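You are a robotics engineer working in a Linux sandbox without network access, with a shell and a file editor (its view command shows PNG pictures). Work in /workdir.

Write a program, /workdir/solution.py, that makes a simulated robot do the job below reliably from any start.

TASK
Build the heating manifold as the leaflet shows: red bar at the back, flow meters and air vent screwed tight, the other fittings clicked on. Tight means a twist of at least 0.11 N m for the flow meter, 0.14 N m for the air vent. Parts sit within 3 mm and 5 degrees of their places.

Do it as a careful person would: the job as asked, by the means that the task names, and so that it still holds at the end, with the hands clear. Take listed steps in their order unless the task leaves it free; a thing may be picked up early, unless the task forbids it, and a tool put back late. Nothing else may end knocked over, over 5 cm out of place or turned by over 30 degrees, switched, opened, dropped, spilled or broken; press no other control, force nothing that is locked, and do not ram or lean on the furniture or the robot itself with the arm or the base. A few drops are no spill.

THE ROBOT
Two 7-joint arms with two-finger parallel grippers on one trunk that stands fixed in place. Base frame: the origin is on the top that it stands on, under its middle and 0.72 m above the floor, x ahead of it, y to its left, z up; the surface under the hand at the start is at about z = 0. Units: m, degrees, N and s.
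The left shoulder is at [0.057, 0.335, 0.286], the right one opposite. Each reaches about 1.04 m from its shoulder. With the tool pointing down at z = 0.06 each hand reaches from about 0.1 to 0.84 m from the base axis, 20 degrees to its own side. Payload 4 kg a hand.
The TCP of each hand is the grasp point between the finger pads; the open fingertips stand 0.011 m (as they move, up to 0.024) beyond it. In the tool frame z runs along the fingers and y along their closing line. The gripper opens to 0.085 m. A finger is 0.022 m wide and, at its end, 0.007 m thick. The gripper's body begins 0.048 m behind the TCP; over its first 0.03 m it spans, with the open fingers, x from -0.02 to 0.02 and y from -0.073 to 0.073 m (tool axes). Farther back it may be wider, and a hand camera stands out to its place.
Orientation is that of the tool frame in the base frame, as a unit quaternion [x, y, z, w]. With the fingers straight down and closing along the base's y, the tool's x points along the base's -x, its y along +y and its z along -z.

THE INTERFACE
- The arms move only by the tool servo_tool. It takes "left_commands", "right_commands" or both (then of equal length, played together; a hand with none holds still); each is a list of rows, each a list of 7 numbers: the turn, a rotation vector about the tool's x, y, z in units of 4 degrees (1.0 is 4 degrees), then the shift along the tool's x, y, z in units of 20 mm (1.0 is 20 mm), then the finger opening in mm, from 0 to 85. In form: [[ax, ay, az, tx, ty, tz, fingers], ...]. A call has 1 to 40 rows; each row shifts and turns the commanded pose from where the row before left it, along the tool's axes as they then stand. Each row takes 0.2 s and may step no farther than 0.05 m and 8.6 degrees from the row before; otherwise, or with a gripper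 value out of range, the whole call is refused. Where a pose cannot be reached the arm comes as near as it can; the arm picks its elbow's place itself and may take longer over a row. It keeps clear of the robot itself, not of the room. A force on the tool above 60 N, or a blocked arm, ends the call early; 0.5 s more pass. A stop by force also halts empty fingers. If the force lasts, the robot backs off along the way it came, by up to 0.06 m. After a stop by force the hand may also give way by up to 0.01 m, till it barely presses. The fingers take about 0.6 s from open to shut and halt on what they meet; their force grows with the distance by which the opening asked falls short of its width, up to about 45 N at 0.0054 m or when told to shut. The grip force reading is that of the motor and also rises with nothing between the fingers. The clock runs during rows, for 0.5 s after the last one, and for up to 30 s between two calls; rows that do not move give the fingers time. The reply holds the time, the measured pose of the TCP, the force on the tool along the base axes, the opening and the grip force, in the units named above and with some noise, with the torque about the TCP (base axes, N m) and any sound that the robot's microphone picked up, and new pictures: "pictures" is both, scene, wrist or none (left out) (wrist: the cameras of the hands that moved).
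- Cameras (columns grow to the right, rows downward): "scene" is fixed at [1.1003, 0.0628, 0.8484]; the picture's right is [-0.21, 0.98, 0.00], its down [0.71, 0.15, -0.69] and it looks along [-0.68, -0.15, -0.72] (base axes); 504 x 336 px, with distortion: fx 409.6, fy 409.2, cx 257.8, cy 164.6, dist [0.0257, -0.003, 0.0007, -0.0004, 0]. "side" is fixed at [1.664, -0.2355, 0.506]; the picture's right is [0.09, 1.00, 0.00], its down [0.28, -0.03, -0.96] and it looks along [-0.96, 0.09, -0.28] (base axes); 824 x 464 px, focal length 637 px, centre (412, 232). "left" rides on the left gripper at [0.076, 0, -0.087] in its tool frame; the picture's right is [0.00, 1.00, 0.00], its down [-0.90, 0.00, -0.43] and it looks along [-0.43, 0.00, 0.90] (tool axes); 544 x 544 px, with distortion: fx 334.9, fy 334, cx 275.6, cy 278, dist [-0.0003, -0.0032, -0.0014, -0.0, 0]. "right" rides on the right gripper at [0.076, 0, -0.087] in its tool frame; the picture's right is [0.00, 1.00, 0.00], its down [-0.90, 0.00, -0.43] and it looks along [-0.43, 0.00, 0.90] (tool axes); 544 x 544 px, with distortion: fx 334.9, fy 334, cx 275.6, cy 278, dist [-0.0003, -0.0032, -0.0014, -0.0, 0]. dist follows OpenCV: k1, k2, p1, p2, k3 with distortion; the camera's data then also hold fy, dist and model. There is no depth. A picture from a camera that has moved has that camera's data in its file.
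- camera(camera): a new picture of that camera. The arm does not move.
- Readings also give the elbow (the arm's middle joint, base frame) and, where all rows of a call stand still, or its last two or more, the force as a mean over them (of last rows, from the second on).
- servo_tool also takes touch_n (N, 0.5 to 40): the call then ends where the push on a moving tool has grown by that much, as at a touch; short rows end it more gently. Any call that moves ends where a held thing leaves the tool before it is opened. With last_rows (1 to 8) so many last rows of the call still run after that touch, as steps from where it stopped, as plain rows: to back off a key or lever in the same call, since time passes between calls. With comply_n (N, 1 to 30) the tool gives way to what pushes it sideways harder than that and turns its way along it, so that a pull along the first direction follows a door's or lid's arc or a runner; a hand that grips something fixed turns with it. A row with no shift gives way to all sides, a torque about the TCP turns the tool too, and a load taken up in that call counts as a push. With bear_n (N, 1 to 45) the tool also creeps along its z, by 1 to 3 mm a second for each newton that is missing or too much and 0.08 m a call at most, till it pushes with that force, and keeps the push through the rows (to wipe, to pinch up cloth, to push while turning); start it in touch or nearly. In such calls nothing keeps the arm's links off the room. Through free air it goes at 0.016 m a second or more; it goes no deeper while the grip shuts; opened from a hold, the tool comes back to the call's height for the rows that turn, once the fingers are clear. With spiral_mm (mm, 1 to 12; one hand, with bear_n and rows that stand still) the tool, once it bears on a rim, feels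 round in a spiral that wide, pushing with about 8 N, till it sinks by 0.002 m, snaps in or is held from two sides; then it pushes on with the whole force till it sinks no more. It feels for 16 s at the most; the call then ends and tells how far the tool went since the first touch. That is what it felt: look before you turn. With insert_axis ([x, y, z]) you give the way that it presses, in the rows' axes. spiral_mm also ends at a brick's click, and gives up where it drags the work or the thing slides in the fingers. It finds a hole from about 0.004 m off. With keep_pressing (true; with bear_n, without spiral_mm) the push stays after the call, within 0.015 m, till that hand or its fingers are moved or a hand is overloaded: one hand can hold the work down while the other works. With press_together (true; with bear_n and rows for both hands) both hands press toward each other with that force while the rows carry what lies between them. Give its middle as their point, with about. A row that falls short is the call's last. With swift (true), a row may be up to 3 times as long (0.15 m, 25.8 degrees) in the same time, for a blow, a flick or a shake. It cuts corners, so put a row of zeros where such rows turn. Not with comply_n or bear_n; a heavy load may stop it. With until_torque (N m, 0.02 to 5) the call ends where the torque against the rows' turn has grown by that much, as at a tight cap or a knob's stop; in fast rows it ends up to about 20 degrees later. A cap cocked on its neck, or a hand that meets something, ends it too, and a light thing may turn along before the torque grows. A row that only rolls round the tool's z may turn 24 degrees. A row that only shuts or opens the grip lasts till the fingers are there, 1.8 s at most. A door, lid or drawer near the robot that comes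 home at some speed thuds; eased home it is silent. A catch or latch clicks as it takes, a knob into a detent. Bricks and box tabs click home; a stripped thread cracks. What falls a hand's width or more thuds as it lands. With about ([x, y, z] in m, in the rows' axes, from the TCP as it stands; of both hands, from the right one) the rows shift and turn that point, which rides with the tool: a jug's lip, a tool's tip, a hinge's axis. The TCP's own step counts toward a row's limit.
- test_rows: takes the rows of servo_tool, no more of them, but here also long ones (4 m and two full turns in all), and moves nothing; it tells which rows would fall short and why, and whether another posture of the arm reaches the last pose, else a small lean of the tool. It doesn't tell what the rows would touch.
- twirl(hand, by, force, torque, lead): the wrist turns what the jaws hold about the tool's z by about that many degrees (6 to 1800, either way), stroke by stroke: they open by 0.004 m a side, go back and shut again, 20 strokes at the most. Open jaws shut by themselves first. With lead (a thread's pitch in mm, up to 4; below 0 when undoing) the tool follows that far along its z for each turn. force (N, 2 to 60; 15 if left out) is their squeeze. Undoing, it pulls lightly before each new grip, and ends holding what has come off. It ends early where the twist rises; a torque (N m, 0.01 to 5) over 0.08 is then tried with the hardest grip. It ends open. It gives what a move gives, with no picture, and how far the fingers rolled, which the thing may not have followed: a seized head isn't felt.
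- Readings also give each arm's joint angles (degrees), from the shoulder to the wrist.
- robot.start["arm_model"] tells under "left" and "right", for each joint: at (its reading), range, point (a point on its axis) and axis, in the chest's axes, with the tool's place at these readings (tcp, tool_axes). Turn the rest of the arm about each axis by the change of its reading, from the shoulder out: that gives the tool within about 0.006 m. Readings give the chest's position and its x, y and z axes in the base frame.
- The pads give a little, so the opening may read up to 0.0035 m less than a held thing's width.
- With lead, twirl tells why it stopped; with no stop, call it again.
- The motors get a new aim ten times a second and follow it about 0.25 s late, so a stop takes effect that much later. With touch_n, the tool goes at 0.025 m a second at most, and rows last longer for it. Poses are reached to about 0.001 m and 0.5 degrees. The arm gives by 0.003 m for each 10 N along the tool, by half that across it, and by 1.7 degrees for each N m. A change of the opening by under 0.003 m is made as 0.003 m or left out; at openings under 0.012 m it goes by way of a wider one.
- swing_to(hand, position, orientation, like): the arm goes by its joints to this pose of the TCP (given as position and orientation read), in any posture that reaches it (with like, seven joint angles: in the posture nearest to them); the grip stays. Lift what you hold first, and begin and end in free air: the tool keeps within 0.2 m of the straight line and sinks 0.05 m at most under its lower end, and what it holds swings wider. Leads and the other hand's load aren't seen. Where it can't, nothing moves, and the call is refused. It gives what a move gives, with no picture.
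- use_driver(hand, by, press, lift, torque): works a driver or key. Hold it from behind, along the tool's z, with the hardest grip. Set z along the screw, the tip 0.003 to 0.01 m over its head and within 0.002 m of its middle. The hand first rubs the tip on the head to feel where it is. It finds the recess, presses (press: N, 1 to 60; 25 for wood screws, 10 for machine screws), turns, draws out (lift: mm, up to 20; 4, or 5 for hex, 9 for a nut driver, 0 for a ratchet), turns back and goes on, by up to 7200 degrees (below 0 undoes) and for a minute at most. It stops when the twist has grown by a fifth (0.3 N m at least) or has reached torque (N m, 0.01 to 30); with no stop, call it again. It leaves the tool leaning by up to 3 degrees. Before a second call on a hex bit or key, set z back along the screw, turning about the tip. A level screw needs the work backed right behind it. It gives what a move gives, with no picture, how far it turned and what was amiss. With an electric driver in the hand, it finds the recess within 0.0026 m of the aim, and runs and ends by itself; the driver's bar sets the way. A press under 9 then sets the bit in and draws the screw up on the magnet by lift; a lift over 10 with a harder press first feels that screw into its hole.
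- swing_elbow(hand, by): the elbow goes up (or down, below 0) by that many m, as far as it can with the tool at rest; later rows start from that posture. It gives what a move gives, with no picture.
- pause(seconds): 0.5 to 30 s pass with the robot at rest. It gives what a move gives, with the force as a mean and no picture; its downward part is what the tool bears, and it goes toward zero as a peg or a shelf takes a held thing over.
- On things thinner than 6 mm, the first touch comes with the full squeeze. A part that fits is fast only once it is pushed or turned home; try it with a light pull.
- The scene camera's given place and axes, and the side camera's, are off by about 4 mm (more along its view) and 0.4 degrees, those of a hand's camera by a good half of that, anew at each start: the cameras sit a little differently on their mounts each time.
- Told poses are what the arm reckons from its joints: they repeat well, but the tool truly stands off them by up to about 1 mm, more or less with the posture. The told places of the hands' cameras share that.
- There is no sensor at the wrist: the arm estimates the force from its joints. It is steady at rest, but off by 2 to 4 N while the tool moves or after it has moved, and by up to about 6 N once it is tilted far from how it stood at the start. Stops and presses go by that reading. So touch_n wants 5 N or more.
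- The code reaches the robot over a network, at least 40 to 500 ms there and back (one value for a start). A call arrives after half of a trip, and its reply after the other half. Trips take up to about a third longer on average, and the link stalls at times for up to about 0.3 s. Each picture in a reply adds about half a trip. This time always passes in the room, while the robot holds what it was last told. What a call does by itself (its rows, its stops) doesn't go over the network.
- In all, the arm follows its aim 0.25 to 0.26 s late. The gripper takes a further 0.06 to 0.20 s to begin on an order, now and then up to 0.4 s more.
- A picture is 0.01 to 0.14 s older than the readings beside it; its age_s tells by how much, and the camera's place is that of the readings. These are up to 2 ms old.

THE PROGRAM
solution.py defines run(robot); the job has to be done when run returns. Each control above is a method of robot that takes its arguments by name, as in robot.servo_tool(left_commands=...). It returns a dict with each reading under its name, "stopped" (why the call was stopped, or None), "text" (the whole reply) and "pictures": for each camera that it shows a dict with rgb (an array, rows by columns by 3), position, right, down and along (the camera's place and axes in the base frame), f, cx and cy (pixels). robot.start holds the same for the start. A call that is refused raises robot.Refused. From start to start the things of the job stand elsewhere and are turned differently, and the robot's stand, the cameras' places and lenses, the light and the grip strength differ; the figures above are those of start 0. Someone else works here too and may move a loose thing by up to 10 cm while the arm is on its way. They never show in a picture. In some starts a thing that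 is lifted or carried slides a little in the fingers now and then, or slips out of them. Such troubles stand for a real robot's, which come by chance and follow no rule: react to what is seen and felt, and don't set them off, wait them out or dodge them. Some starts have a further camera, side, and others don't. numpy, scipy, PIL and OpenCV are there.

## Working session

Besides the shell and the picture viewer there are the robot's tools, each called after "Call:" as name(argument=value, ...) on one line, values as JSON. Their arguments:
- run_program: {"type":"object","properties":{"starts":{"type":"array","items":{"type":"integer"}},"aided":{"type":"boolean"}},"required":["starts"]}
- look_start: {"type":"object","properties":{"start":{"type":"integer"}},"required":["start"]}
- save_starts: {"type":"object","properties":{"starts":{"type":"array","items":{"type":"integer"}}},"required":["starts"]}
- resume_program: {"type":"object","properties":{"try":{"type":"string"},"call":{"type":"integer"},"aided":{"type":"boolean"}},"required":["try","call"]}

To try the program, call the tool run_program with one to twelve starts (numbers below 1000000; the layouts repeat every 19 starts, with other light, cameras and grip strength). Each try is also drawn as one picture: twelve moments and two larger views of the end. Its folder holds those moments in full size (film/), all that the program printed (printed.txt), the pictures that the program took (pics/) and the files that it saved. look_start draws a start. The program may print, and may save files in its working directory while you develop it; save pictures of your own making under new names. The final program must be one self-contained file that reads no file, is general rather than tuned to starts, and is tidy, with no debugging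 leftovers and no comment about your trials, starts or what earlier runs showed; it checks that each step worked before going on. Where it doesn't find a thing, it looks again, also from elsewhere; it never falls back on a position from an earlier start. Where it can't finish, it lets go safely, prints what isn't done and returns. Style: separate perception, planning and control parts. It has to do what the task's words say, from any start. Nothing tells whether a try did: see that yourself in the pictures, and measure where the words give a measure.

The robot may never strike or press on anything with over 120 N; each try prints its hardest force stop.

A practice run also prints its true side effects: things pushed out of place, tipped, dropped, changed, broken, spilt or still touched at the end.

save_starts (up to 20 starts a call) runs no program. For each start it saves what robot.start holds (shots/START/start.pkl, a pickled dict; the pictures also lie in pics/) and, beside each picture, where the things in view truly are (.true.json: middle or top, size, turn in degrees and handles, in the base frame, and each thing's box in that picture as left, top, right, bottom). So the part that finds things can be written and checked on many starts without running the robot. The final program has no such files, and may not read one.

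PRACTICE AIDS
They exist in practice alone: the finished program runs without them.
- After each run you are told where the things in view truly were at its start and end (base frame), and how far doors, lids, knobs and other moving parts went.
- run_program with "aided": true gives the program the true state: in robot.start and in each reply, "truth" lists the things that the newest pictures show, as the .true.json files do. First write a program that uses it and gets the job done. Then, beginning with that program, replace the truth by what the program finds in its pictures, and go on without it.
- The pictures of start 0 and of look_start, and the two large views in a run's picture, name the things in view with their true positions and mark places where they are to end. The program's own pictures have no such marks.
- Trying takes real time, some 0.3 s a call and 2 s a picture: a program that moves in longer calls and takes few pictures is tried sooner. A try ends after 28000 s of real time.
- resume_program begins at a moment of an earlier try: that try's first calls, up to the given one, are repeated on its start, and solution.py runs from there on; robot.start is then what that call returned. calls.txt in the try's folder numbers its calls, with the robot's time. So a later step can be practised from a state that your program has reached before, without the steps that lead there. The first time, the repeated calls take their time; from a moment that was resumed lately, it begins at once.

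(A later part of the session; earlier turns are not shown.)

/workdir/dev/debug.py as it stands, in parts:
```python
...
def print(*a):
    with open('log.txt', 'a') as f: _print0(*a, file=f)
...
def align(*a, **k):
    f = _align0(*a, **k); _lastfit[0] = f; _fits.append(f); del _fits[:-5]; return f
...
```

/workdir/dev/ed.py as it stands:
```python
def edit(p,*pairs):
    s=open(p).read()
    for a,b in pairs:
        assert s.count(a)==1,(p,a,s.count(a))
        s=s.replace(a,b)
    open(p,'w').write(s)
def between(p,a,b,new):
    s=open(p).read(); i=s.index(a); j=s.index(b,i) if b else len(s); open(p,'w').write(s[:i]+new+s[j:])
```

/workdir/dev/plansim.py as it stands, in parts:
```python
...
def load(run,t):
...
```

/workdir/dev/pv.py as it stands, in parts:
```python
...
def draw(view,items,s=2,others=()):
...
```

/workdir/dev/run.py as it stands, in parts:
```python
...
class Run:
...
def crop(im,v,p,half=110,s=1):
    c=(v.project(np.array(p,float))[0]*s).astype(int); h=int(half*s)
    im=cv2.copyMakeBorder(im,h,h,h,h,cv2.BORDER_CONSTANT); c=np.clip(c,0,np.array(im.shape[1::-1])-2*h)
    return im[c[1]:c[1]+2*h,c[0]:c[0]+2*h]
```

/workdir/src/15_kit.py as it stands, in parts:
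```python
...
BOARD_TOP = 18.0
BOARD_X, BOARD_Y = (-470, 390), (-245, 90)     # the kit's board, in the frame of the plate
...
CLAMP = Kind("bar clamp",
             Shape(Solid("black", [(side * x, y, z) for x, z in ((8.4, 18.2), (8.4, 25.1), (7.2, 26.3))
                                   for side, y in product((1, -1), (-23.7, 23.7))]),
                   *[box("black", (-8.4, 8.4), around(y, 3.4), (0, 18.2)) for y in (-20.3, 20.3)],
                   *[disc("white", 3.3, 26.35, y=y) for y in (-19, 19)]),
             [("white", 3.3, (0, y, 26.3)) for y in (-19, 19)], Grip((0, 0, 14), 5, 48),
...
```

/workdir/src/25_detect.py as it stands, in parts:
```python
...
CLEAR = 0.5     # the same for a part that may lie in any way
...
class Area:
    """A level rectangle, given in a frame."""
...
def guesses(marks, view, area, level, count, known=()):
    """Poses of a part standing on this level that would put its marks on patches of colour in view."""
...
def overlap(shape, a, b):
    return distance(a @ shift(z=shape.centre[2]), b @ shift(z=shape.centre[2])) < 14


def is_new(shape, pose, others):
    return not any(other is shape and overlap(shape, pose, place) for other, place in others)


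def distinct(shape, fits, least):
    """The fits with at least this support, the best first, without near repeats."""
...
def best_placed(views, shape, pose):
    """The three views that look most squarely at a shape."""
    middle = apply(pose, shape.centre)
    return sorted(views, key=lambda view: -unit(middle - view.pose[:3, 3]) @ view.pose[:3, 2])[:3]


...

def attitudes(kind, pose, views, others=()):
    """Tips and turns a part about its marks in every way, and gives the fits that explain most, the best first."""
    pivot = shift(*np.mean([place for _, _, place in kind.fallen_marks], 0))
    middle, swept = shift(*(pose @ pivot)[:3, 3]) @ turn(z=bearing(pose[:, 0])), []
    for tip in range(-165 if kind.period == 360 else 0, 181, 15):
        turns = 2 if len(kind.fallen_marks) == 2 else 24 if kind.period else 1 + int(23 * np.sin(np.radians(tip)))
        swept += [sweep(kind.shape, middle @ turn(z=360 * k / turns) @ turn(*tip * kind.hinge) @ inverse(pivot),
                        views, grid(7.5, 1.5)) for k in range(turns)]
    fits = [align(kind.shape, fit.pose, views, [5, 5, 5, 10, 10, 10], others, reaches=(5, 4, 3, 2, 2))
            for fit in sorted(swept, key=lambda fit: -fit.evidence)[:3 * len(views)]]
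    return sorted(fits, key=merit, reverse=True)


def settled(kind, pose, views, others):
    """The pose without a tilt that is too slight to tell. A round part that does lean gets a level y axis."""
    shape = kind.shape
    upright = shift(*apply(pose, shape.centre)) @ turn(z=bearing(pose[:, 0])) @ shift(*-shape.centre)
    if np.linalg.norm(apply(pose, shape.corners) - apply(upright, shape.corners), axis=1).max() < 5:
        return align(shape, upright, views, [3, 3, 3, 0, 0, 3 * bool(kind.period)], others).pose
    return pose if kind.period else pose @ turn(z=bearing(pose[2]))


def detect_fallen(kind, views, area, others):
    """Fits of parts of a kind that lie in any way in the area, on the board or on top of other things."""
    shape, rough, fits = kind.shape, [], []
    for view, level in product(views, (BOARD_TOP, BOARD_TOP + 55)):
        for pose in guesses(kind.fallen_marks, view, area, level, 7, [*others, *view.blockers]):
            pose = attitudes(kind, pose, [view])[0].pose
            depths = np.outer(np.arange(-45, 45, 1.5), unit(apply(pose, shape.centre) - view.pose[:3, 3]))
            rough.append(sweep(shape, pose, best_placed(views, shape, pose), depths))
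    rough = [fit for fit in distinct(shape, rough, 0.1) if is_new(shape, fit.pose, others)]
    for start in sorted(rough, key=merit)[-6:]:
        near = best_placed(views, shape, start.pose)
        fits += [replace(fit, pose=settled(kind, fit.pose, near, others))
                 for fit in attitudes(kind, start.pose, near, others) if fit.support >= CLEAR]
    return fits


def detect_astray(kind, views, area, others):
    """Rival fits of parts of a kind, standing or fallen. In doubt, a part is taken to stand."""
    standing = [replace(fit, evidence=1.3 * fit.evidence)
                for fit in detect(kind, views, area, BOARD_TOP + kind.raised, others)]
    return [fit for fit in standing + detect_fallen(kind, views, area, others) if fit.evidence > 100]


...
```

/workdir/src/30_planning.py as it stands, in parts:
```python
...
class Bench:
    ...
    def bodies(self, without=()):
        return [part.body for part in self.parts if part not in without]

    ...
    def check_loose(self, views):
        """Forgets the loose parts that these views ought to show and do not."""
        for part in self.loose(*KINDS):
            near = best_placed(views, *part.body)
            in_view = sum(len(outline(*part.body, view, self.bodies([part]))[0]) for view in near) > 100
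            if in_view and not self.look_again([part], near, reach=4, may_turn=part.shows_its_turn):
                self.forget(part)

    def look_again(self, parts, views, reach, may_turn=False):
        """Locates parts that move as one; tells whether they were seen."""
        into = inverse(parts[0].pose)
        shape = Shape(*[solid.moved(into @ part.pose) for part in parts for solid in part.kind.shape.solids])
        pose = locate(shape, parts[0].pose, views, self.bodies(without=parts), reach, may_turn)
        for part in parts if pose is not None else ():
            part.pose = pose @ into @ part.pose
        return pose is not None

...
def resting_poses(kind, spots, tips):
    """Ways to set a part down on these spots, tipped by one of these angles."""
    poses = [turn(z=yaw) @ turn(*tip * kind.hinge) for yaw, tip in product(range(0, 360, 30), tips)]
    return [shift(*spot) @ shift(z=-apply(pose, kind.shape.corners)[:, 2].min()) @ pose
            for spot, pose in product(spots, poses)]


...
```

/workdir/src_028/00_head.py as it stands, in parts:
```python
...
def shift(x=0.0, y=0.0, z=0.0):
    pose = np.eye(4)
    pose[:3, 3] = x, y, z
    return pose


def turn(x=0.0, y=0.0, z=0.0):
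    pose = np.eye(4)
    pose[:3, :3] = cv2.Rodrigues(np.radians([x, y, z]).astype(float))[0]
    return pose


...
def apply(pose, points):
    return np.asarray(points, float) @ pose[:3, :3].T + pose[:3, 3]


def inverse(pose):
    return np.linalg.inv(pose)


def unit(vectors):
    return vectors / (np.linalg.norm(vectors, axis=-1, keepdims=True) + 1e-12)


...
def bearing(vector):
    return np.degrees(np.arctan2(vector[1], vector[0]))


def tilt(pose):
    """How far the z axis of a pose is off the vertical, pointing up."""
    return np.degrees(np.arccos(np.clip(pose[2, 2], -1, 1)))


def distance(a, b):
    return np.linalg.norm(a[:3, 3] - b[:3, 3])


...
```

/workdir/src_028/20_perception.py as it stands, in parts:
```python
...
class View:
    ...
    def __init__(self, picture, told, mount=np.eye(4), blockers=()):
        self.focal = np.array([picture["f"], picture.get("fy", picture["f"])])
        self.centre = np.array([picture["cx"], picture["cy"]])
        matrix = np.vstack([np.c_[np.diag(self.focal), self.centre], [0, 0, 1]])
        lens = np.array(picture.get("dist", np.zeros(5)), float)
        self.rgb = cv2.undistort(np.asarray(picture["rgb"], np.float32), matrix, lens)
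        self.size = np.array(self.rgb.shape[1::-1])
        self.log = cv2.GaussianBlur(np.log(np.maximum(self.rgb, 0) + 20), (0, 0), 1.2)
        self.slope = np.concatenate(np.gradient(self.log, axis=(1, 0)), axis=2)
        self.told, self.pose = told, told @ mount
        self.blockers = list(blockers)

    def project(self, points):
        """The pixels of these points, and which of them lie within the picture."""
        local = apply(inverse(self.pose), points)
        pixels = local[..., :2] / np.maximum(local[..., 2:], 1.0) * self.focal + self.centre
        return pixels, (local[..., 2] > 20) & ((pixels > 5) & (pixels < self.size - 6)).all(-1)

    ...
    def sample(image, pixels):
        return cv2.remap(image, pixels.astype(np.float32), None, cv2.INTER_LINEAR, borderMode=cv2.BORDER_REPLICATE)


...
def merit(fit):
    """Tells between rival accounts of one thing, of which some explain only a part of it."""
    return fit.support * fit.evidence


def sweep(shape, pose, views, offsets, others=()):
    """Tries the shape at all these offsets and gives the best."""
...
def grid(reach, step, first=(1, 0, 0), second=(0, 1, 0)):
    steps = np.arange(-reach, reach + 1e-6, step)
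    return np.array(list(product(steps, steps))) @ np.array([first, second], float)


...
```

View /tmp/a.png

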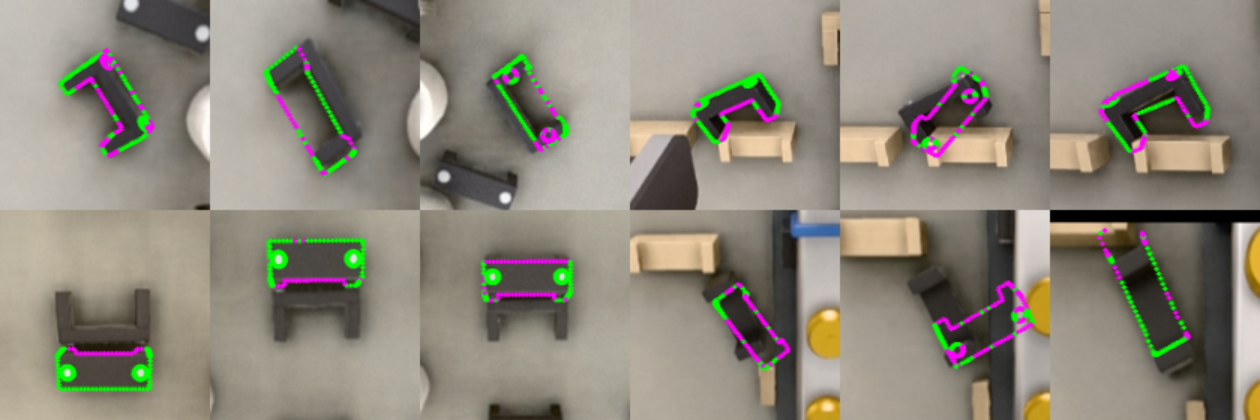

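```bash
cd /workdir && python - <<'E'
exec(open('dev/ed.py').read())
between('src/25_detect.py','def attitudes','def settled','''def resting_on(level, shape, pose):
    return shift(z=level - apply(pose, shape.corners)[:, 2].min()) @ pose


def attitudes(kind, pose, views, others=(), level=None):
    """Tips and turns a part about its marks in every way, keeping it on a level if one is given.
    Gives the fits that explain most, the best first."""
    shape, pivot = kind.shape, shift(*np.mean([place for _, _, place in kind.fallen_marks], 0))
    middle, poses = shift(*(pose @ pivot)[:3, 3]) @ turn(z=bearing(pose[:, 0])), []
    for tip in range(-165 if kind.period == 360 else 0, 181, 15):
        turns = 2 if len(kind.fallen_marks) == 2 else 24 if kind.period else 1 + int(23 * np.sin(np.radians(tip)))
        poses += [middle @ turn(z=360 * k / turns) @ turn(*tip * kind.hinge) @ inverse(pivot) for k in range(turns)]
    if level is None:
        swept = [sweep(shape, pose, views, grid(7.5, 1.5)) for pose in poses]
    else:
        swept = [sweep(shape, resting_on(level, shape, pose), views, grid(15, 1.5)) for pose in poses]
    swept = sorted((fit for fit in swept if is_new(shape, fit.pose, others)), key=lambda fit: -fit.evidence)
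    fits = [align(shape, fit.pose, views, [5, 5, 5, 10, 10, 10], others, reaches=(5, 4, 3, 2, 2))
            for fit in swept[:3 * len(views)]]
    return sorted(fits, key=merit, reverse=True)


''')
between('src/25_detect.py','def detect_fallen','def detect_astray','''def guesses_on_board(kind, views, area, others):
    """Rough poses of parts that lie on the board."""
    found = []
    for view in views:
        for pose in guesses(kind.fallen_marks, view, area, BOARD_TOP, 2, [*others, *view.blockers]):
            if not any(overlap(kind.shape, pose, other) for other in found):
                found.append(pose)
    return found


def guesses_aloft(kind, views, area, others):
    """Rough poses of parts that lie at any height: one view gives the attitude, the others the distance."""
    shape, rough = kind.shape, []
    for view, level in product(views, (BOARD_TOP, BOARD_TOP + 55)):
        for pose in guesses(kind.fallen_marks, view, area, level, 6, [*others, *view.blockers]):
            pose = attitudes(kind, pose, [view])[0].pose
            depths = np.outer(np.arange(-45, 45, 1.5), unit(apply(pose, shape.centre) - view.pose[:3, 3]))
            rough.append(sweep(shape, pose, best_placed(views, shape, pose), depths))
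    rough = [fit for fit in distinct(shape, rough, 0.1) if is_new(shape, fit.pose, others)]
    return [fit.pose for fit in sorted(rough, key=merit)[-6:]]


def detect_fallen(kind, views, area, others):
    """Fits of parts of a kind that lie in any way in the area, on the board or on top of other things."""
    fits = []
    for guess, level in ((guesses_on_board, BOARD_TOP), (guesses_aloft, None)):
        for pose in guess(kind, views, area, others):
            near = best_placed(views, kind.shape, pose)
            fits += [replace(fit, pose=settled(kind, fit.pose, near, others))
                     for fit in attitudes(kind, pose, near, others, level) if fit.support >= CLEAR]
    return fits


''')
edit('src/30_planning.py',('''    return [shift(*spot) @ shift(z=-apply(pose, kind.shape.corners)[:, 2].min()) @ pose
            for spot, pose in product(spots, poses)]''','''    return [resting_on(BOARD_TOP, kind.shape, shift(*spot) @ pose) for spot, pose in product(spots, poses)]'''))
E
sh build.sh; (python dev/redetect.py 0 clamp > /tmp/p0.txt 2>&1 & python dev/redetect.py 1 clamp > /tmp/p1.txt 2>&1; wait); cat /tmp/p0.txt /tmp/p1.txt | sort | cut -c1-200
```

```text
1807 solution.py
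19 1273 (-245, -128, 27, 90) (-65, -106, 31, 180) -> [ -66 -106   30] t179 0.88/265; [-244 -128   25] t89 0.73/272; 39s
19 620 (-65, -106, 31, 180) -> [54  5 84] t159 0.59/165; 46s
20 1226 (-125, -149, 27, 90) (-77, -93, 33, 160) -> [-415 -119   31] t0 0.93/591; [-124 -148   27] t89 0.87/427; 45s
20 348 (-125, -149, 27, 90) -> 48s
20 819 (-125, -149, 27, 90) (-77, -93, 33, 160) -> [-76 -93  32] t161 0.85/266; [  6 -72  42] t176 0.74/151; 40s
24 275 (74, 15, 48, 146) -> 48s
25 553 (-379, -125, 27, 90) -> [-378 -125   26] t89 0.87/391; [-167  -82   71] t171 0.78/178; 43s
35 331 (-57, -5, 48, 90) -> 49s
37 1136 (-153, -144, 27, 90) -> [-153 -144   26] t87 0.86/300; [-83 180  18] t37 0.64/177; 43s
37 317 (-294, -123, 27, 90) -> [-291 -123   31] t134 0.69/210; 40s
54 482 (-391, -126, 27, 90) -> [-391 -125   26] t89 0.75/342; 46s
58 472 (-394, -21, 31, 180) -> [-394  -22   32] t179 0.84/281; [-169  -57   72] t169 0.71/181; 45s
63 717 (-470, -78, 20, 90) -> 45s
71 542 (-276, -95, 27, 90) -> 48s
73 505 (-425, -83, 31, 180) -> [-427  -84   30] t179 0.95/315; 44s
```

```bash
cd /workdir && cat > /tmp/a.py <<'E'
import sys; sys.argv=['x','lib']
exec(open('/workdir/dev/plansim.py').read())
ims=[]
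for run,t in (('028_start71',542),('027_start20',348),('027_start37',317),('027_start19',620)):
    R=Run(run); kind=CLAMP; shape=kind.shape
    views=[R.view(j) for j in [j for j,k in enumerate(R.looks) if t<k['t']<t+60 and k['pose'][2,3]>215 and k['gap']>80][:3]]
    x=[x for v in views for x in v.truth if x['name']==kind.name and x['tilt']>15][0]; c=1000*np.array(x['centre'])
    b=load(run,views[0].t).bench; F=inverse(b.frame); b.parts=[p for p in b.parts if p.stands]; b.check_loose(views); others=b.bodies()
    area = Area(b.frame, np.add(BOARD_X, (-120, 120)), np.add(BOARD_Y, (-60, 120))); print(run,apply(F,c).round(),x['yaw'],[round(v.t) for v in views])
    for pose in guesses_on_board(kind,views,area,others):
        d=np.linalg.norm(apply(pose,(0,0,18))-c)
        if d>30: continue
        fs=attitudes(kind,pose,views,others,18)
        print(f'  d{d:.0f}',*[f't{tilt(f.pose):.0f} {f.support:.2f}/{f.evidence:.0f}' for f in fs]); best=fs[0].pose
    tr=[shift(*c)@turn(z=yaw)@turn(y=s*x['tilt'])@shift(z=-13.15) for yaw in range(0,180,3) for s in (1,-1)]
    sw=max((sweep(shape,p,views,grid(3,1)) for p in tr),key=lambda f:f.evidence); f=align(shape,sw.pose,views,[5,5,5,10,10,10],others,reaches=(5,4,3,2,2))
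    print(f'  truth: sweep {sw.support:.2f}/{sw.evidence:.0f} align t{tilt(f.pose):.0f} {f.support:.2f}/{f.evidence:.0f}; best sweep',f'{sweep(shape,best,views,grid(3,1)).evidence:.0f}')
    ims+=[crop(draw(v,[(shape,f.pose)],2,others),v,c,60,2) for v in views]
cv2.imwrite('/tmp/a.png',np.vstack([np.hstack(ims[i:i+6]) for i in (0,6)]))
E
python /tmp/a.py
```

```text
028_start71 [-276.  -95.   27.] 180.0 [552, 555, 577]
  d11 t179 0.65/227 t179 0.65/227 t106 0.51/185 t134 0.52/178 t135 0.52/175 t19 0.41/209 t19 0.41/206 t154 0.51/167 t174 0.33/112
  truth: sweep 0.44/175 align t88 0.28/120; best sweep 235
027_start20 [-125. -149.   27.] 46.0 [358, 362, 365]
  d13 t77 0.47/226 t78 0.46/224 t68 0.35/175 t35 0.34/168 t47 0.32/159 t3 0.32/158 t17 0.31/151 t13 0.31/152 t13 0.31/152
  d11 t76 0.47/228 t77 0.47/224 t11 0.37/179 t50 0.36/177 t36 0.34/166 t3 0.33/161 t48 0.33/162 t53 0.32/158 t17 0.32/153
  truth: sweep 0.42/186 align t87 0.58/265; best sweep 209
027_start37 [-294. -123.   27.] -6.0 [325, 346, 349]
  d19 t134 0.69/210 t74 0.56/241 t126 0.65/205 t127 0.65/203 t99 0.62/211 t100 0.61/214 t129 0.64/200 t172 0.51/121 t58 0.33/139
  truth: sweep 0.45/186 align t88 0.59/234; best sweep 226
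027_start19 [ -65. -106.   31.] -111.0 [634, 638, 642]
  d16 t4 0.34/169 t4 0.34/169 t163 0.40/130 t21 0.30/146 t171 0.30/63 t171 0.30/63 t3 0.19/71 t3 0.19/71 t130 0.23/56
  d11 t3 0.35/174 t3 0.35/173 t175 0.41/125 t175 0.41/125 t24 0.30/147 t21 0.29/145 t13 0.29/144 t105 0.20/49 t126 0.20/48
  truth: sweep 0.51/159 align t175 0.63/208; best sweep 176
```

View /tmp/a.png

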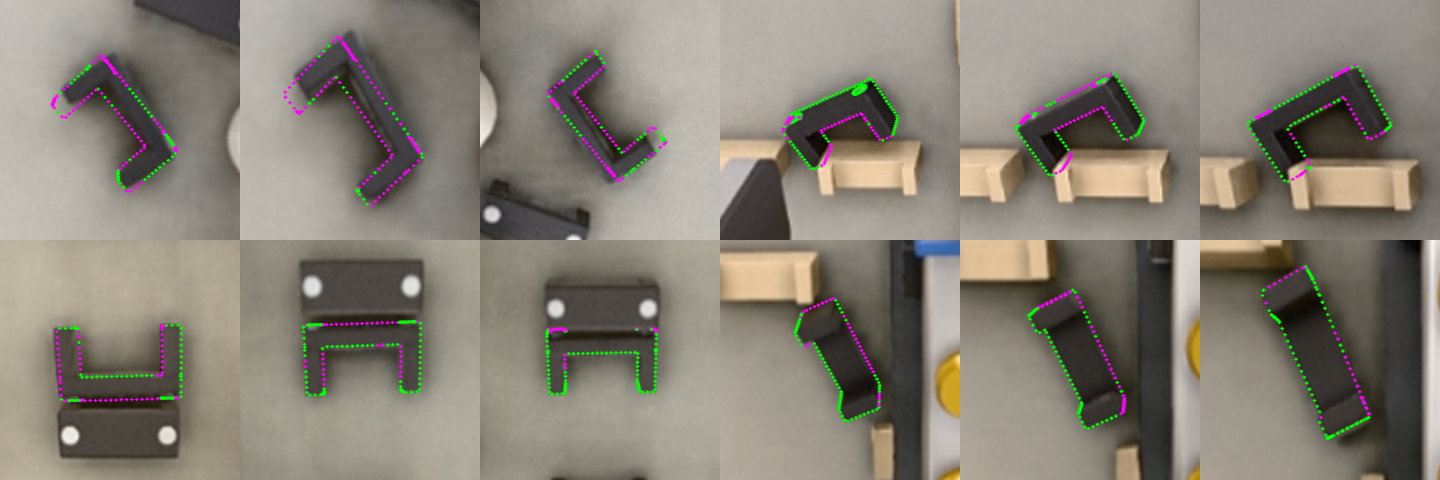

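```bash
cd /workdir && cat > /tmp/a.py <<'E'
import sys; sys.argv=['x','lib']
exec(open('/workdir/dev/plansim.py').read())
ims=[]
for run,t in (('028_start71',542),('027_start20',348)):
    R=Run(run); kind=CLAMP; shape=kind.shape
    views=[R.view(j) for j in [j for j,k in enumerate(R.looks) if t<k['t']<t+60 and k['pose'][2,3]>215 and k['gap']>80][:3]]
    xs=[x for v in views for x in v.truth if x['name']==kind.name and x['tilt']>15]; print([(x['centre'],x['yaw'],x['tilt'],x.get('size')) for x in xs]); x=xs[0]; c=1000*np.array(x['centre'])
    tr=[shift(*c)@turn(z=yaw)@turn(y=s*x['tilt'])@shift(z=-13.15) for yaw in range(0,180,3) for s in (1,-1)]
    for v in views:
        sw=max((sweep(shape,p,[v],grid(6,.5)) for p in tr),key=lambda f:f.evidence); f=align(shape,sw.pose,[v],[5,5,.1,0,0,10],reaches=(3,2,2))
        print(round(v.t),(apply(sw.pose,(0,0,13.15))-c).round(1),f'{sw.support:.2f}',(apply(f.pose,(0,0,13.15))-c).round(1),f'{f.support:.2f}',round(bearing(f.pose[:,1])))
        ims.append(crop(draw(v,[(shape,f.pose)],3),v,c,42,3))
cv2.imwrite('/tmp/a.png',np.hstack(ims))
E
python /tmp/a.py
```

```text
[([0.544, -0.101, 0.027], 180.0, 90, [0.018, 0.048, 0.026]), ([0.544, -0.101, 0.027], 180.0, 90, [0.018, 0.048, 0.026]), ([0.544, -0.101, 0.027], 180.0, 90, [0.018, 0.048, 0.026])]
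552 [2.5 2.  0. ] 0.40 [ 1.9  1.  -0. ] 0.38 128
555 [2.5 5.5 0. ] 0.45 [ 1.7  6.  -0. ] 0.17 137
577 [2.5 4.5 0. ] 0.60 [ 2.6  4.5 -0. ] 0.39 138
[([0.559, -0.083, 0.027], 46.0, 90, [0.018, 0.048, 0.026]), ([0.559, -0.083, 0.027], 46.0, 90, [0.018, 0.048, 0.026]), ([0.559, -0.083, 0.027], 46.0, 90, [0.018, 0.048, 0.026])]
358 [-1.5  1.   0. ] 0.61 [-1.4  0.9 -0. ] 0.67 -109
362 [-3.  2.  0.] 0.47 [-3.1  2.   0. ] 0.43 -110
365 [-1.5  2.   0. ] 0.40 [-1.   1.3 -0. ] 0.42 -109
```

View /tmp/a.png

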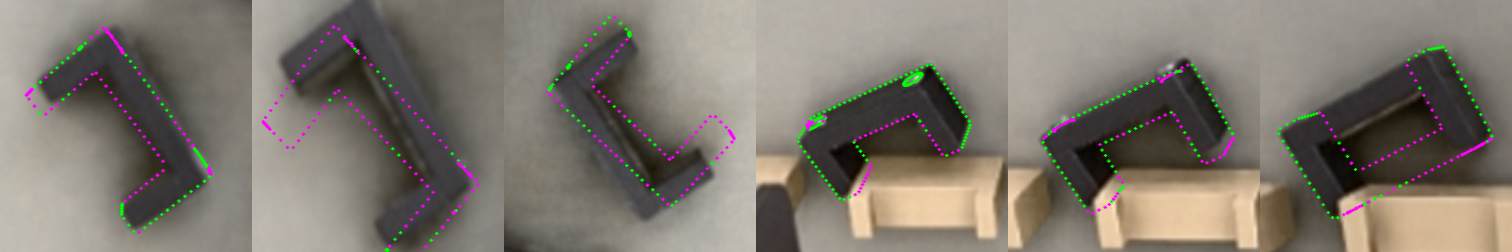

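```bash
cd /workdir && cat > /tmp/a.py <<'E'
import sys; sys.argv=['x','lib']
exec(open('/workdir/dev/plansim.py').read())
ims=[]
for run,t in (('028_start71',542),('027_start20',348),('027_start37',317),('027_start19',620),('027_start20',1226)):
    R=Run(run); kind=CLAMP; shape=kind.shape
    views=[R.view(j) for j in [j for j,k in enumerate(R.looks) if t<k['t']<t+60 and k['pose'][2,3]>215 and k['gap']>80][:3]]
    x=[x for v in views for x in v.truth if x['name']==kind.name and x['tilt']>15][0]; c=1000*np.array(x['centre'])
    tr=[shift(*c)@turn(z=yaw)@turn(y=s*x['tilt'])@shift(z=-13.15) for yaw in range(0,180,2) for s in (1,-1)]
    fs=[align(shape,p,views,[.5,.5,.3,0,0,1],reaches=(2,2)) for p in tr]; f=max(fs,key=merit)
    print(run,f'true {f.support:.2f}/{f.evidence:.0f}',(apply(f.pose,(0,0,13.15))-c).round(1),'sweep',round(sweep(shape,f.pose,views,grid(.5,.5)).evidence), [round(distance(v.pose,f.pose)) for v in views], [round(align(shape,f.pose,[v],[1,1,.1,0,0,1],reaches=(2,2)).support,2) for v in views])
    ims+=[crop(draw(v,[(shape,f.pose)],3),v,c,42,3) for v in views]
    v=views[0]; px=v.project(apply(f.pose,[(8.4,0,22),(-8.4,0,22),(0,0,10),(0,0,40),(0,60,0)]))[0]; print(v.sample(v.rgb,px[None])[0].round().tolist())
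cv2.imwrite('/tmp/a.png',np.vstack([np.hstack(ims[i:i+6]) for i in (0,6)]))
E
python /tmp/a.py
```

```text
028_start71 true 0.48/201 [-0.1 -0.3 -0. ] sweep 150 [295, 293, 305] [np.float64(0.42), np.float64(0.38), np.float64(0.51)]
[[40.0, 38.0, 41.0], [41.0, 40.0, 43.0], [74.0, 69.0, 60.0], [97.0, 92.0, 83.0], [141.0, 137.0, 125.0]]
027_start20 true 0.57/259 [-1.   1.1  0.1] sweep 171 [358, 326, 308] [np.float64(0.67), np.float64(0.43), np.float64(0.46)]
[[39.0, 35.0, 34.0], [40.0, 38.0, 36.0], [39.0, 33.0, 21.0], [152.0, 146.0, 136.0], [115.0, 109.0, 100.0]]
027_start37 true 0.57/246 [0.1 0.8 0. ] sweep 191 [289, 312, 312] [np.float64(0.61), np.float64(0.58), np.float64(0.6)]
[[57.0, 50.0, 44.0], [55.0, 49.0, 42.0], [106.0, 99.0, 82.0], [56.0, 51.0, 44.0], [151.0, 140.0, 118.0]]
027_start19 true 0.60/196 [ 0.   0.  -0.2] sweep 153 [296, 279, 280] [np.float64(0.65), np.float64(0.49), np.float64(0.52)]
[[37.0, 32.0, 27.0], [39.0, 36.0, 31.0], [32.0, 29.0, 27.0], [28.0, 26.0, 23.0], [48.0, 43.0, 36.0]]
027_start20 true 0.87/426 [-1.4 -0.2  0.2] sweep 385 [484, 458, 413] [np.float64(0.82), np.float64(0.83), np.float64(0.82)]
[[35.0, 31.0, 31.0], [10.0, 9.0, 9.0], [40.0, 32.0, 26.0], [108.0, 103.0, 98.0], [94.0, 89.0, 81.0]]
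```

View /tmp/a.png

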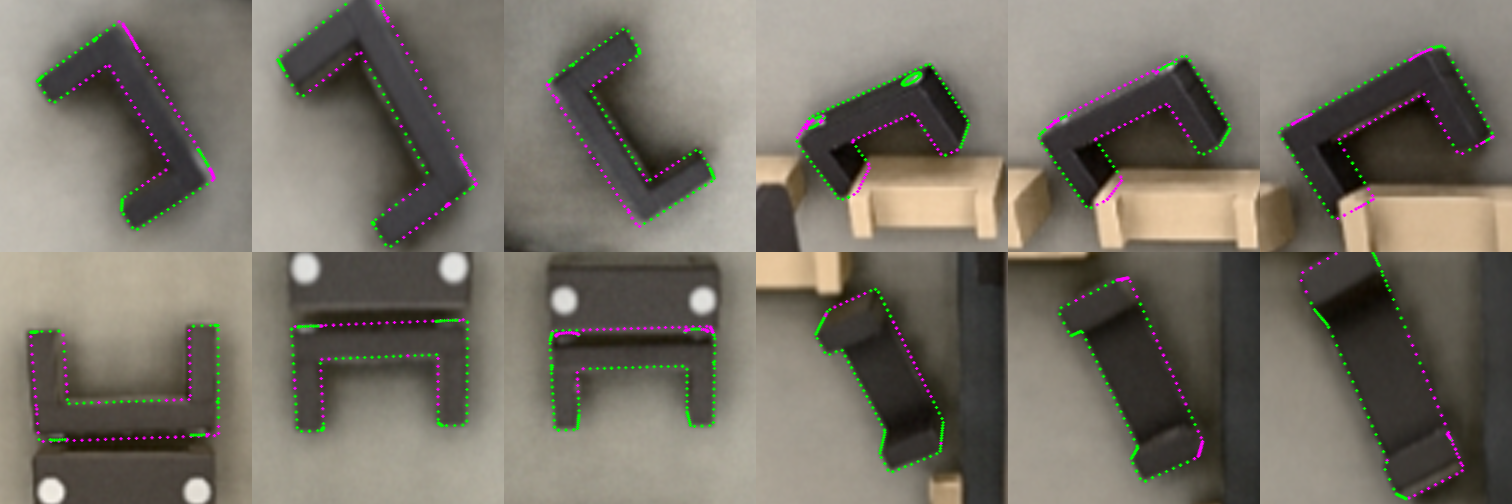

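```bash
cd /workdir && cat > /tmp/b.py <<'E'
import sys; half=int(sys.argv[1]); sys.argv=['x','lib']
exec(open('/workdir/dev/plansim.py').read())
def variant(v,name):
    L=np.log(np.maximum(v.rgb,0)+20); G=lambda s,im=L: cv2.GaussianBlur(im,(0,0),s)
    if name=='plain': im=G(1.2)
    elif name=='band': im=1.6*(G(1.0)-G(3.0))
    elif name=='band2': im=1.3*(G(1.0)-0.8*G(4.0))
    elif name=='lin': im=G(1.2,v.rgb)/130
    elif name=='linband': im=1.5*(G(1.0,v.rgb)-G(3.5,v.rgb))/130
    elif name=='chroma':
        im=G(1.2); ch=im[...,2]-im[...,:2].mean(-1); im=(im-4*ch[...,None])*0.8
    v.slope=np.concatenate(np.gradient(im,axis=(1,0)),axis=2)
for n,(run,t) in enumerate((('028_start71',542),('027_start20',348),('027_start37',317),('027_start19',620),('027_start25',553),('027_start54',482),('028_start58',472),('027_start37',1136))):
    if n%2!=half: continue
    R=Run(run); kind=CLAMP; shape=kind.shape
    views=[R.view(j) for j in [j for j,k in enumerate(R.looks) if t<k['t']<t+60 and k['pose'][2,3]>215 and k['gap']>80][:3]]
    x=[x for v in views for x in v.truth if x['name']==kind.name and x['tilt']>15][0]; c=1000*np.array(x['centre'])
    b=load(run,views[0].t).bench; b.parts=[p for p in b.parts if p.stands]; b.check_loose(views); others=b.bodies()
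    row=''
    for name in ('plain','band','band2','lin','linband','chroma'):
        for v in views: variant(v,name)
        fs=attitudes(kind,shift(*c+(4,4,0))@shift(z=-18),views,others,18)
        ok=lambda f: np.linalg.norm(apply(f.pose,shape.centre)-c)<3.5 and abs(tilt(f.pose)-x['tilt'])<8
        good=[f for f in fs if ok(f)]; bad=[f for f in fs if not ok(f)]
        row+=f" | {name} {merit(good[0]) if good else 0:3.0f}({good[0].support if good else 0:.2f}) v {merit(bad[0]) if bad else 0:3.0f}"
    print(run[9:],row,flush=True)
E
python /tmp/b.py 0 > /tmp/p0.txt & python /tmp/b.py 1 > /tmp/p1.txt; wait; cat /tmp/p0.txt /tmp/p1.txt
```

```text
71  | plain   0(0.00) v 149 | band   0(0.00) v 147 | band2   0(0.00) v 147 | lin   0(0.00) v 147 | linband   0(0.00) v 147 | chroma 100(0.47) v 103
37  | plain 143(0.59) v 130 | band   0(0.00) v 129 | band2 143(0.59) v 129 | lin 143(0.59) v 131 | linband   0(0.00) v 129 | chroma 139(0.59) v 138
25  | plain 340(0.87) v 147 | band 340(0.87) v 118 | band2 340(0.87) v 148 | lin 340(0.87) v 149 | linband 340(0.87) v 118 | chroma 340(0.87) v 148
58  | plain 237(0.84) v 139 | band   0(0.00) v 139 | band2   0(0.00) v 139 | lin 237(0.84) v 139 | linband   0(0.00) v 139 | chroma 237(0.84) v  88
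20  | plain   0(0.00) v 107 | band   0(0.00) v 107 | band2   0(0.00) v 107 | lin   0(0.00) v 107 | linband   0(0.00) v 107 | chroma 164(0.60) v 123
19  | plain 127(0.62) v  56 | band   0(0.00) v  59 | band2   0(0.00) v  52 | lin   0(0.00) v  43 | linband   0(0.00) v  14 | chroma 129(0.63) v  57
54  | plain 255(0.75) v 168 | band 258(0.75) v 168 | band2 258(0.75) v 170 | lin 258(0.75) v 170 | linband 258(0.75) v 170 | chroma 258(0.75) v 169
37  | plain 250(0.83) v 134 | band 248(0.82) v 134 | band2 249(0.83) v 134 | lin 250(0.83) v 164 | linband 249(0.83) v 134 | chroma 255(0.85) v 164
```

```bash
cd /workdir && python - <<'E'
s=open('/tmp/b.py').read()
a=s.index('def variant'); b=s.index('for n,(run,t)')
s=s[:a]+'''def variant(v,name):
    if not hasattr(v,'rgb0'): v.rgb0=v.rgb; v.log0=v.log
    k=float(name[1:]); ch=(v.log0[...,2]-v.log0[...,:2].mean(-1))[...,None]
    v.log=v.log0-k*ch
    v.rgb=v.rgb0 if name[0]=='s' else (v.rgb0+20)*np.exp(-k*(ch-np.median(ch)))-20
    v.slope=np.concatenate(np.gradient(v.log,axis=(1,0)),axis=2)
'''+s[b:]
s=s.replace("('plain','band','band2','lin','linband','chroma')","('s2','s4','a2','a3','a4','a6')")
open('/tmp/b.py','w').write(s)
E
python /tmp/b.py 0 > /tmp/p0.txt & python /tmp/b.py 1 > /tmp/p1.txt; wait; cat /tmp/p0.txt /tmp/p1.txt
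```

```text
71  | s2   0(0.00) v 103 | s4  99(0.47) v 103 | a2 133(0.54) v 126 | a3 141(0.56) v 130 | a4 145(0.57) v 131 | a6 158(0.60) v 141
37  | s2 143(0.59) v 144 | s4 139(0.59) v 138 | a2   0(0.00) v 151 | a3   0(0.00) v 150 | a4 161(0.63) v 136 | a6 154(0.62) v 129
25  | s2 340(0.87) v 149 | s4 340(0.87) v 150 | a2 340(0.87) v 149 | a3 340(0.87) v 158 | a4 337(0.87) v 159 | a6 320(0.84) v 160
58  | s2 237(0.84) v  88 | s4 237(0.84) v  88 | a2 243(0.85) v  86 | a3 245(0.86) v  77 | a4 242(0.85) v  74 | a6 247(0.86) v  69
20  | s2 132(0.57) v 123 | s4 164(0.60) v 123 | a2 177(0.62) v  71 | a3 182(0.61) v 123 | a4 198(0.64) v 120 | a6 182(0.63) v  81
19  | s2 125(0.62) v  51 | s4 129(0.63) v  57 | a2 153(0.69) v  47 | a3 165(0.72) v 152 | a4 171(0.73) v 161 | a6 167(0.72) v 151
54  | s2 258(0.75) v 170 | s4 258(0.75) v 169 | a2 252(0.75) v 178 | a3 261(0.76) v 184 | a4 266(0.76) v 181 | a6 272(0.77) v 181
37  | s2 250(0.83) v 164 | s4 255(0.85) v 164 | a2 243(0.81) v 151 | a3 222(0.78) v 137 | a4 177(0.70) v 116 | a6 119(0.55) v  84
```

```bash
cd /workdir && python - <<'E'
exec(open('dev/ed.py').read())
edit('src/20_perception.py',
('''        self.rgb = cv2.undistort(np.asarray(picture["rgb"], np.float32), matrix, lens)
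        self.size = np.array(self.rgb.shape[1::-1])
        self.log = cv2.GaussianBlur(np.log(np.maximum(self.rgb, 0) + 20), (0, 0), 1.2)
        self.slope = np.concatenate(np.gradient(self.log, axis=(1, 0)), axis=2)
        self.told, self.pose = told, told @ mount
        self.blockers = list(blockers)
''','''        self._take(cv2.undistort(np.asarray(picture["rgb"], np.float32), matrix, lens))
        self.told, self.pose = told, told @ mount
        self.blockers = list(blockers)

    def _take(self, rgb):
        self.rgb, self.size = rgb, np.array(rgb.shape[1::-1])
        self.log = cv2.GaussianBlur(np.log(np.maximum(rgb, 0) + 20), (0, 0), 1.2)
        self.slope = np.concatenate(np.gradient(self.log, axis=(1, 0)), axis=2)

    def with_blue_darkened(self):
        view, blue = copy(self), self.log @ np.float32([[-0.5], [-0.5], [1]])
        view._take(np.maximum((self.rgb + 20) * np.exp(-3.5 * (blue - np.median(blue))) - 20, 0))
        return view
'''))
edit('src/25_detect.py',
('''def resting_on(''','''def against_shadow(kind, views):
    """Views in which a fallen part stands out from its own shadow: black plastic is as dark as that, but bluer."""
    return [view.with_blue_darkened() for view in views] if kind.fallen_marks[0][0] == "black" else views


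def resting_on('''),
("            near = best_placed(views, kind.shape, pose)\n","            near = against_shadow(kind, best_placed(views, kind.shape, pose))\n"))
edit('src/30_planning.py',
('''        into = inverse(parts[0].pose)
''','''        into = inverse(parts[0].pose)
        views = views if parts[0].stands else against_shadow(parts[0].kind, views)
'''))
E
sh build.sh; (python dev/redetect.py 0 clamp > /tmp/p0.txt 2>&1 & python dev/redetect.py 1 clamp > /tmp/p1.txt 2>&1; wait); cat /tmp/p0.txt /tmp/p1.txt | sort | cut -c1-200
```

```text
1820 solution.py
19 1273 (-245, -128, 27, 90) (-65, -106, 31, 180) -> [ -66 -106   30] t179 0.84/255; [-244 -128   25] t90 0.67/252; 43s
19 620 (-65, -106, 31, 180) -> [ -66 -107   31] t176 0.73/232; 50s
20 1226 (-125, -149, 27, 90) (-77, -93, 33, 160) -> [-415 -119   31] t0 0.93/591; [-124 -148   27] t89 0.86/420; 53s
20 348 (-125, -149, 27, 90) -> [-125 -149   28] t87 0.64/297; 52s
20 819 (-125, -149, 27, 90) (-77, -93, 33, 160) -> [-76 -93  32] t161 0.85/265; [  3 -72  41] t178 0.75/153; 42s
24 275 (74, 15, 48, 146) -> 57s
25 553 (-379, -125, 27, 90) -> [-378 -125   26] t89 0.87/390; [-167  -81   69] t172 0.74/170; 52s
35 331 (-57, -5, 48, 90) -> 60s
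37 1136 (-153, -144, 27, 90) -> [-154 -144   25] t86 0.74/273; [-83 180  17] t37 0.65/180; 53s
37 317 (-294, -123, 27, 90) -> [-291 -123   29] t125 0.70/216; 47s
54 482 (-391, -126, 27, 90) -> [-391 -125   27] t89 0.76/348; 52s
58 472 (-394, -21, 31, 180) -> [-394  -22   32] t179 0.85/285; [-144  -57   37] t174 0.86/176; 48s
63 717 (-470, -78, 20, 90) -> 42s
71 542 (-276, -95, 27, 90) -> [-275  -96   26] t99 0.59/218; 47s
73 505 (-425, -83, 31, 180) -> [-427  -84   30] t180 0.92/303; 41s
```

```bash
cd /workdir && for k in "flow meter" actuator thermometer " bar"; do (python dev/redetect.py 0 "$k" > /tmp/p0.txt 2>&1 & python dev/redetect.py 1 "$k" > /tmp/p1.txt 2>&1; wait); echo "== $k"; cat /tmp/p0.txt /tmp/p1.txt | sort | cut -c1-150; done > /tmp/all.txt; cat /tmp/all.txt
```

```text
== flow meter
19 1850 (50, -4, 37, 100) -> [50 -3 38] t100 0.90/213; 24s
21 1111 (317, 29, 44, 105) -> [317  29  44] t107 0.83/155; 24s
22 1422 (346, -11, 45, 100) (149, 144, 13, 100) (234, -5, 45, 100) -> [ 207 -186   52] t0 0.86/341; [233  -4  44] t99 0.77/216; 23s
22 511 (219, -76, 24, 81) (218, -74, 21, 85) -> 27s
24 2042 (-78, 121, 13, 100) -> [-79 124  14] t102 0.85/236; 26s
24 2411 (-78, 121, 13, 100) -> [317  43  64] t0 0.79/244; 29s
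27 867 (307, 14, 45, 100) -> [306  13  45] t100 0.82/214; 27s
33 1048 (168, -2, 31, 100) (23, 103, 13, 100) -> [167  -2  31] t98 0.87/175; [ 21 106  14] t112 0.68/177; 24s
33 620 (168, -2, 31, 100) -> [169  -2  32] t100 0.80/214; 31s
37 1342 (193, -16, 36, 75) -> [193 -16  36] t75 0.87/236; 25s
54 1127 (280, 103, 17, 108) (-6, 0, 37, 100) -> [11 -4 39] t58 0.60/140; 23s
54 706 (-6, 0, 37, 100) -> [-6  0 37] t99 0.92/264; 24s
57 916 (319, 5, 45, 100) -> [319   5  45] t101 0.83/187; 28s
63 2558 (189, 200, 13, 100) -> [190 199  13] t100 0.81/217; 26s
== actuator
19 3028 (-40, -15, 44, 90) -> [-40 -15  45] t89 0.77/285; 28s
21 2013 (-130, -45, 111, 23) -> [-130  -46  112] t23 0.88/333; 27s
22 2054 (61, 1, 52, 153) -> [61  1 52] t152 0.89/212; 30s
24 2865 (-252, 4, 38, 90) -> [-253    4   38] t89 0.86/227; 28s
25 1868 (-293, -4, 44, 180) -> 28s
33 1649 (-314, -16, 38, 90) -> [-314  -16   38] t90 0.87/227; 27s
33 1920 (-395, 9, 38, 90) (-314, -16, 38, 90) -> [-314  -16   38] t90 0.93/314; [-394    9   38] t90 0.82/218; 26s
35 2310 (20, 4, 82, 73) -> [19  4 83] t73 0.88/279; 29s
37 2165 (-138, -1, 50, 180) -> [-138   -2   50] t180 0.87/241; 29s
37 2481 (-138, -2, 50, 180) (-260, -15, 38, 90) -> [-260  -15   38] t89 0.85/277; [-140   -2   53] t0 0.69/241; 31s
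37 2872 (-138, -2, 50, 180) (-259, -17, 38, 90) -> [-262   34   44] t0 0.95/432; [-259  -17   38] t89 0.82/249; 31s
54 1784 (0, -50, 108, 58) -> [  0 -50 108] t58 0.92/324; 31s
54 1966 (-108, -16, 107, 23) -> [-108  -16  106] t23 0.94/300; 29s
71 2022 (-344, 2, 38, 90) -> [-345    1   38] t89 0.82/236; 23s
73 1686 (-372, -1, 38, 90) -> [-371   -1   37] t90 0.89/248; 25s
== thermometer
19 3520 (1793, -986, -707, 36) -> 25s
37 3025 (-2, -116, 30, 36) -> [  -2 -117   31] t36 0.70/225; 30s
==  bar
19 321 (-32, -202, 60, 19) -> [ -33 -202   60] t20 0.78/538; 23s
```

```bash
cd /workdir && ls && wc -l src/*.py && cat build.sh && ls runs | tail -5
```

```text
ba.py
ba4.pkl
build.sh
cad.pkl
cad0.pkl
cadg.pkl
dev
geo.py
last.sh
pics
runs
sheet.py
shots
solution.py
src
src_019
src_020
src_022
src_027
src_028
start0
t1.py
t2.py
t3.py
t4.py
tab.py
v
   79 src/00_head.py
   71 src/10_solids.py
  163 src/15_kit.py
  172 src/20_perception.py
  221 src/25_detect.py
  354 src/30_planning.py
  157 src/40_control.py
  474 src/50_job.py
 1691 total
cd /workdir; cat src/*.py > solution.py; [ "$1" = final ] || cat dev/debug.py >> solution.py; python -c "import solution" && wc -l solution.py
028_start65
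028_start71
028_start73
028_start74
028_start75
```

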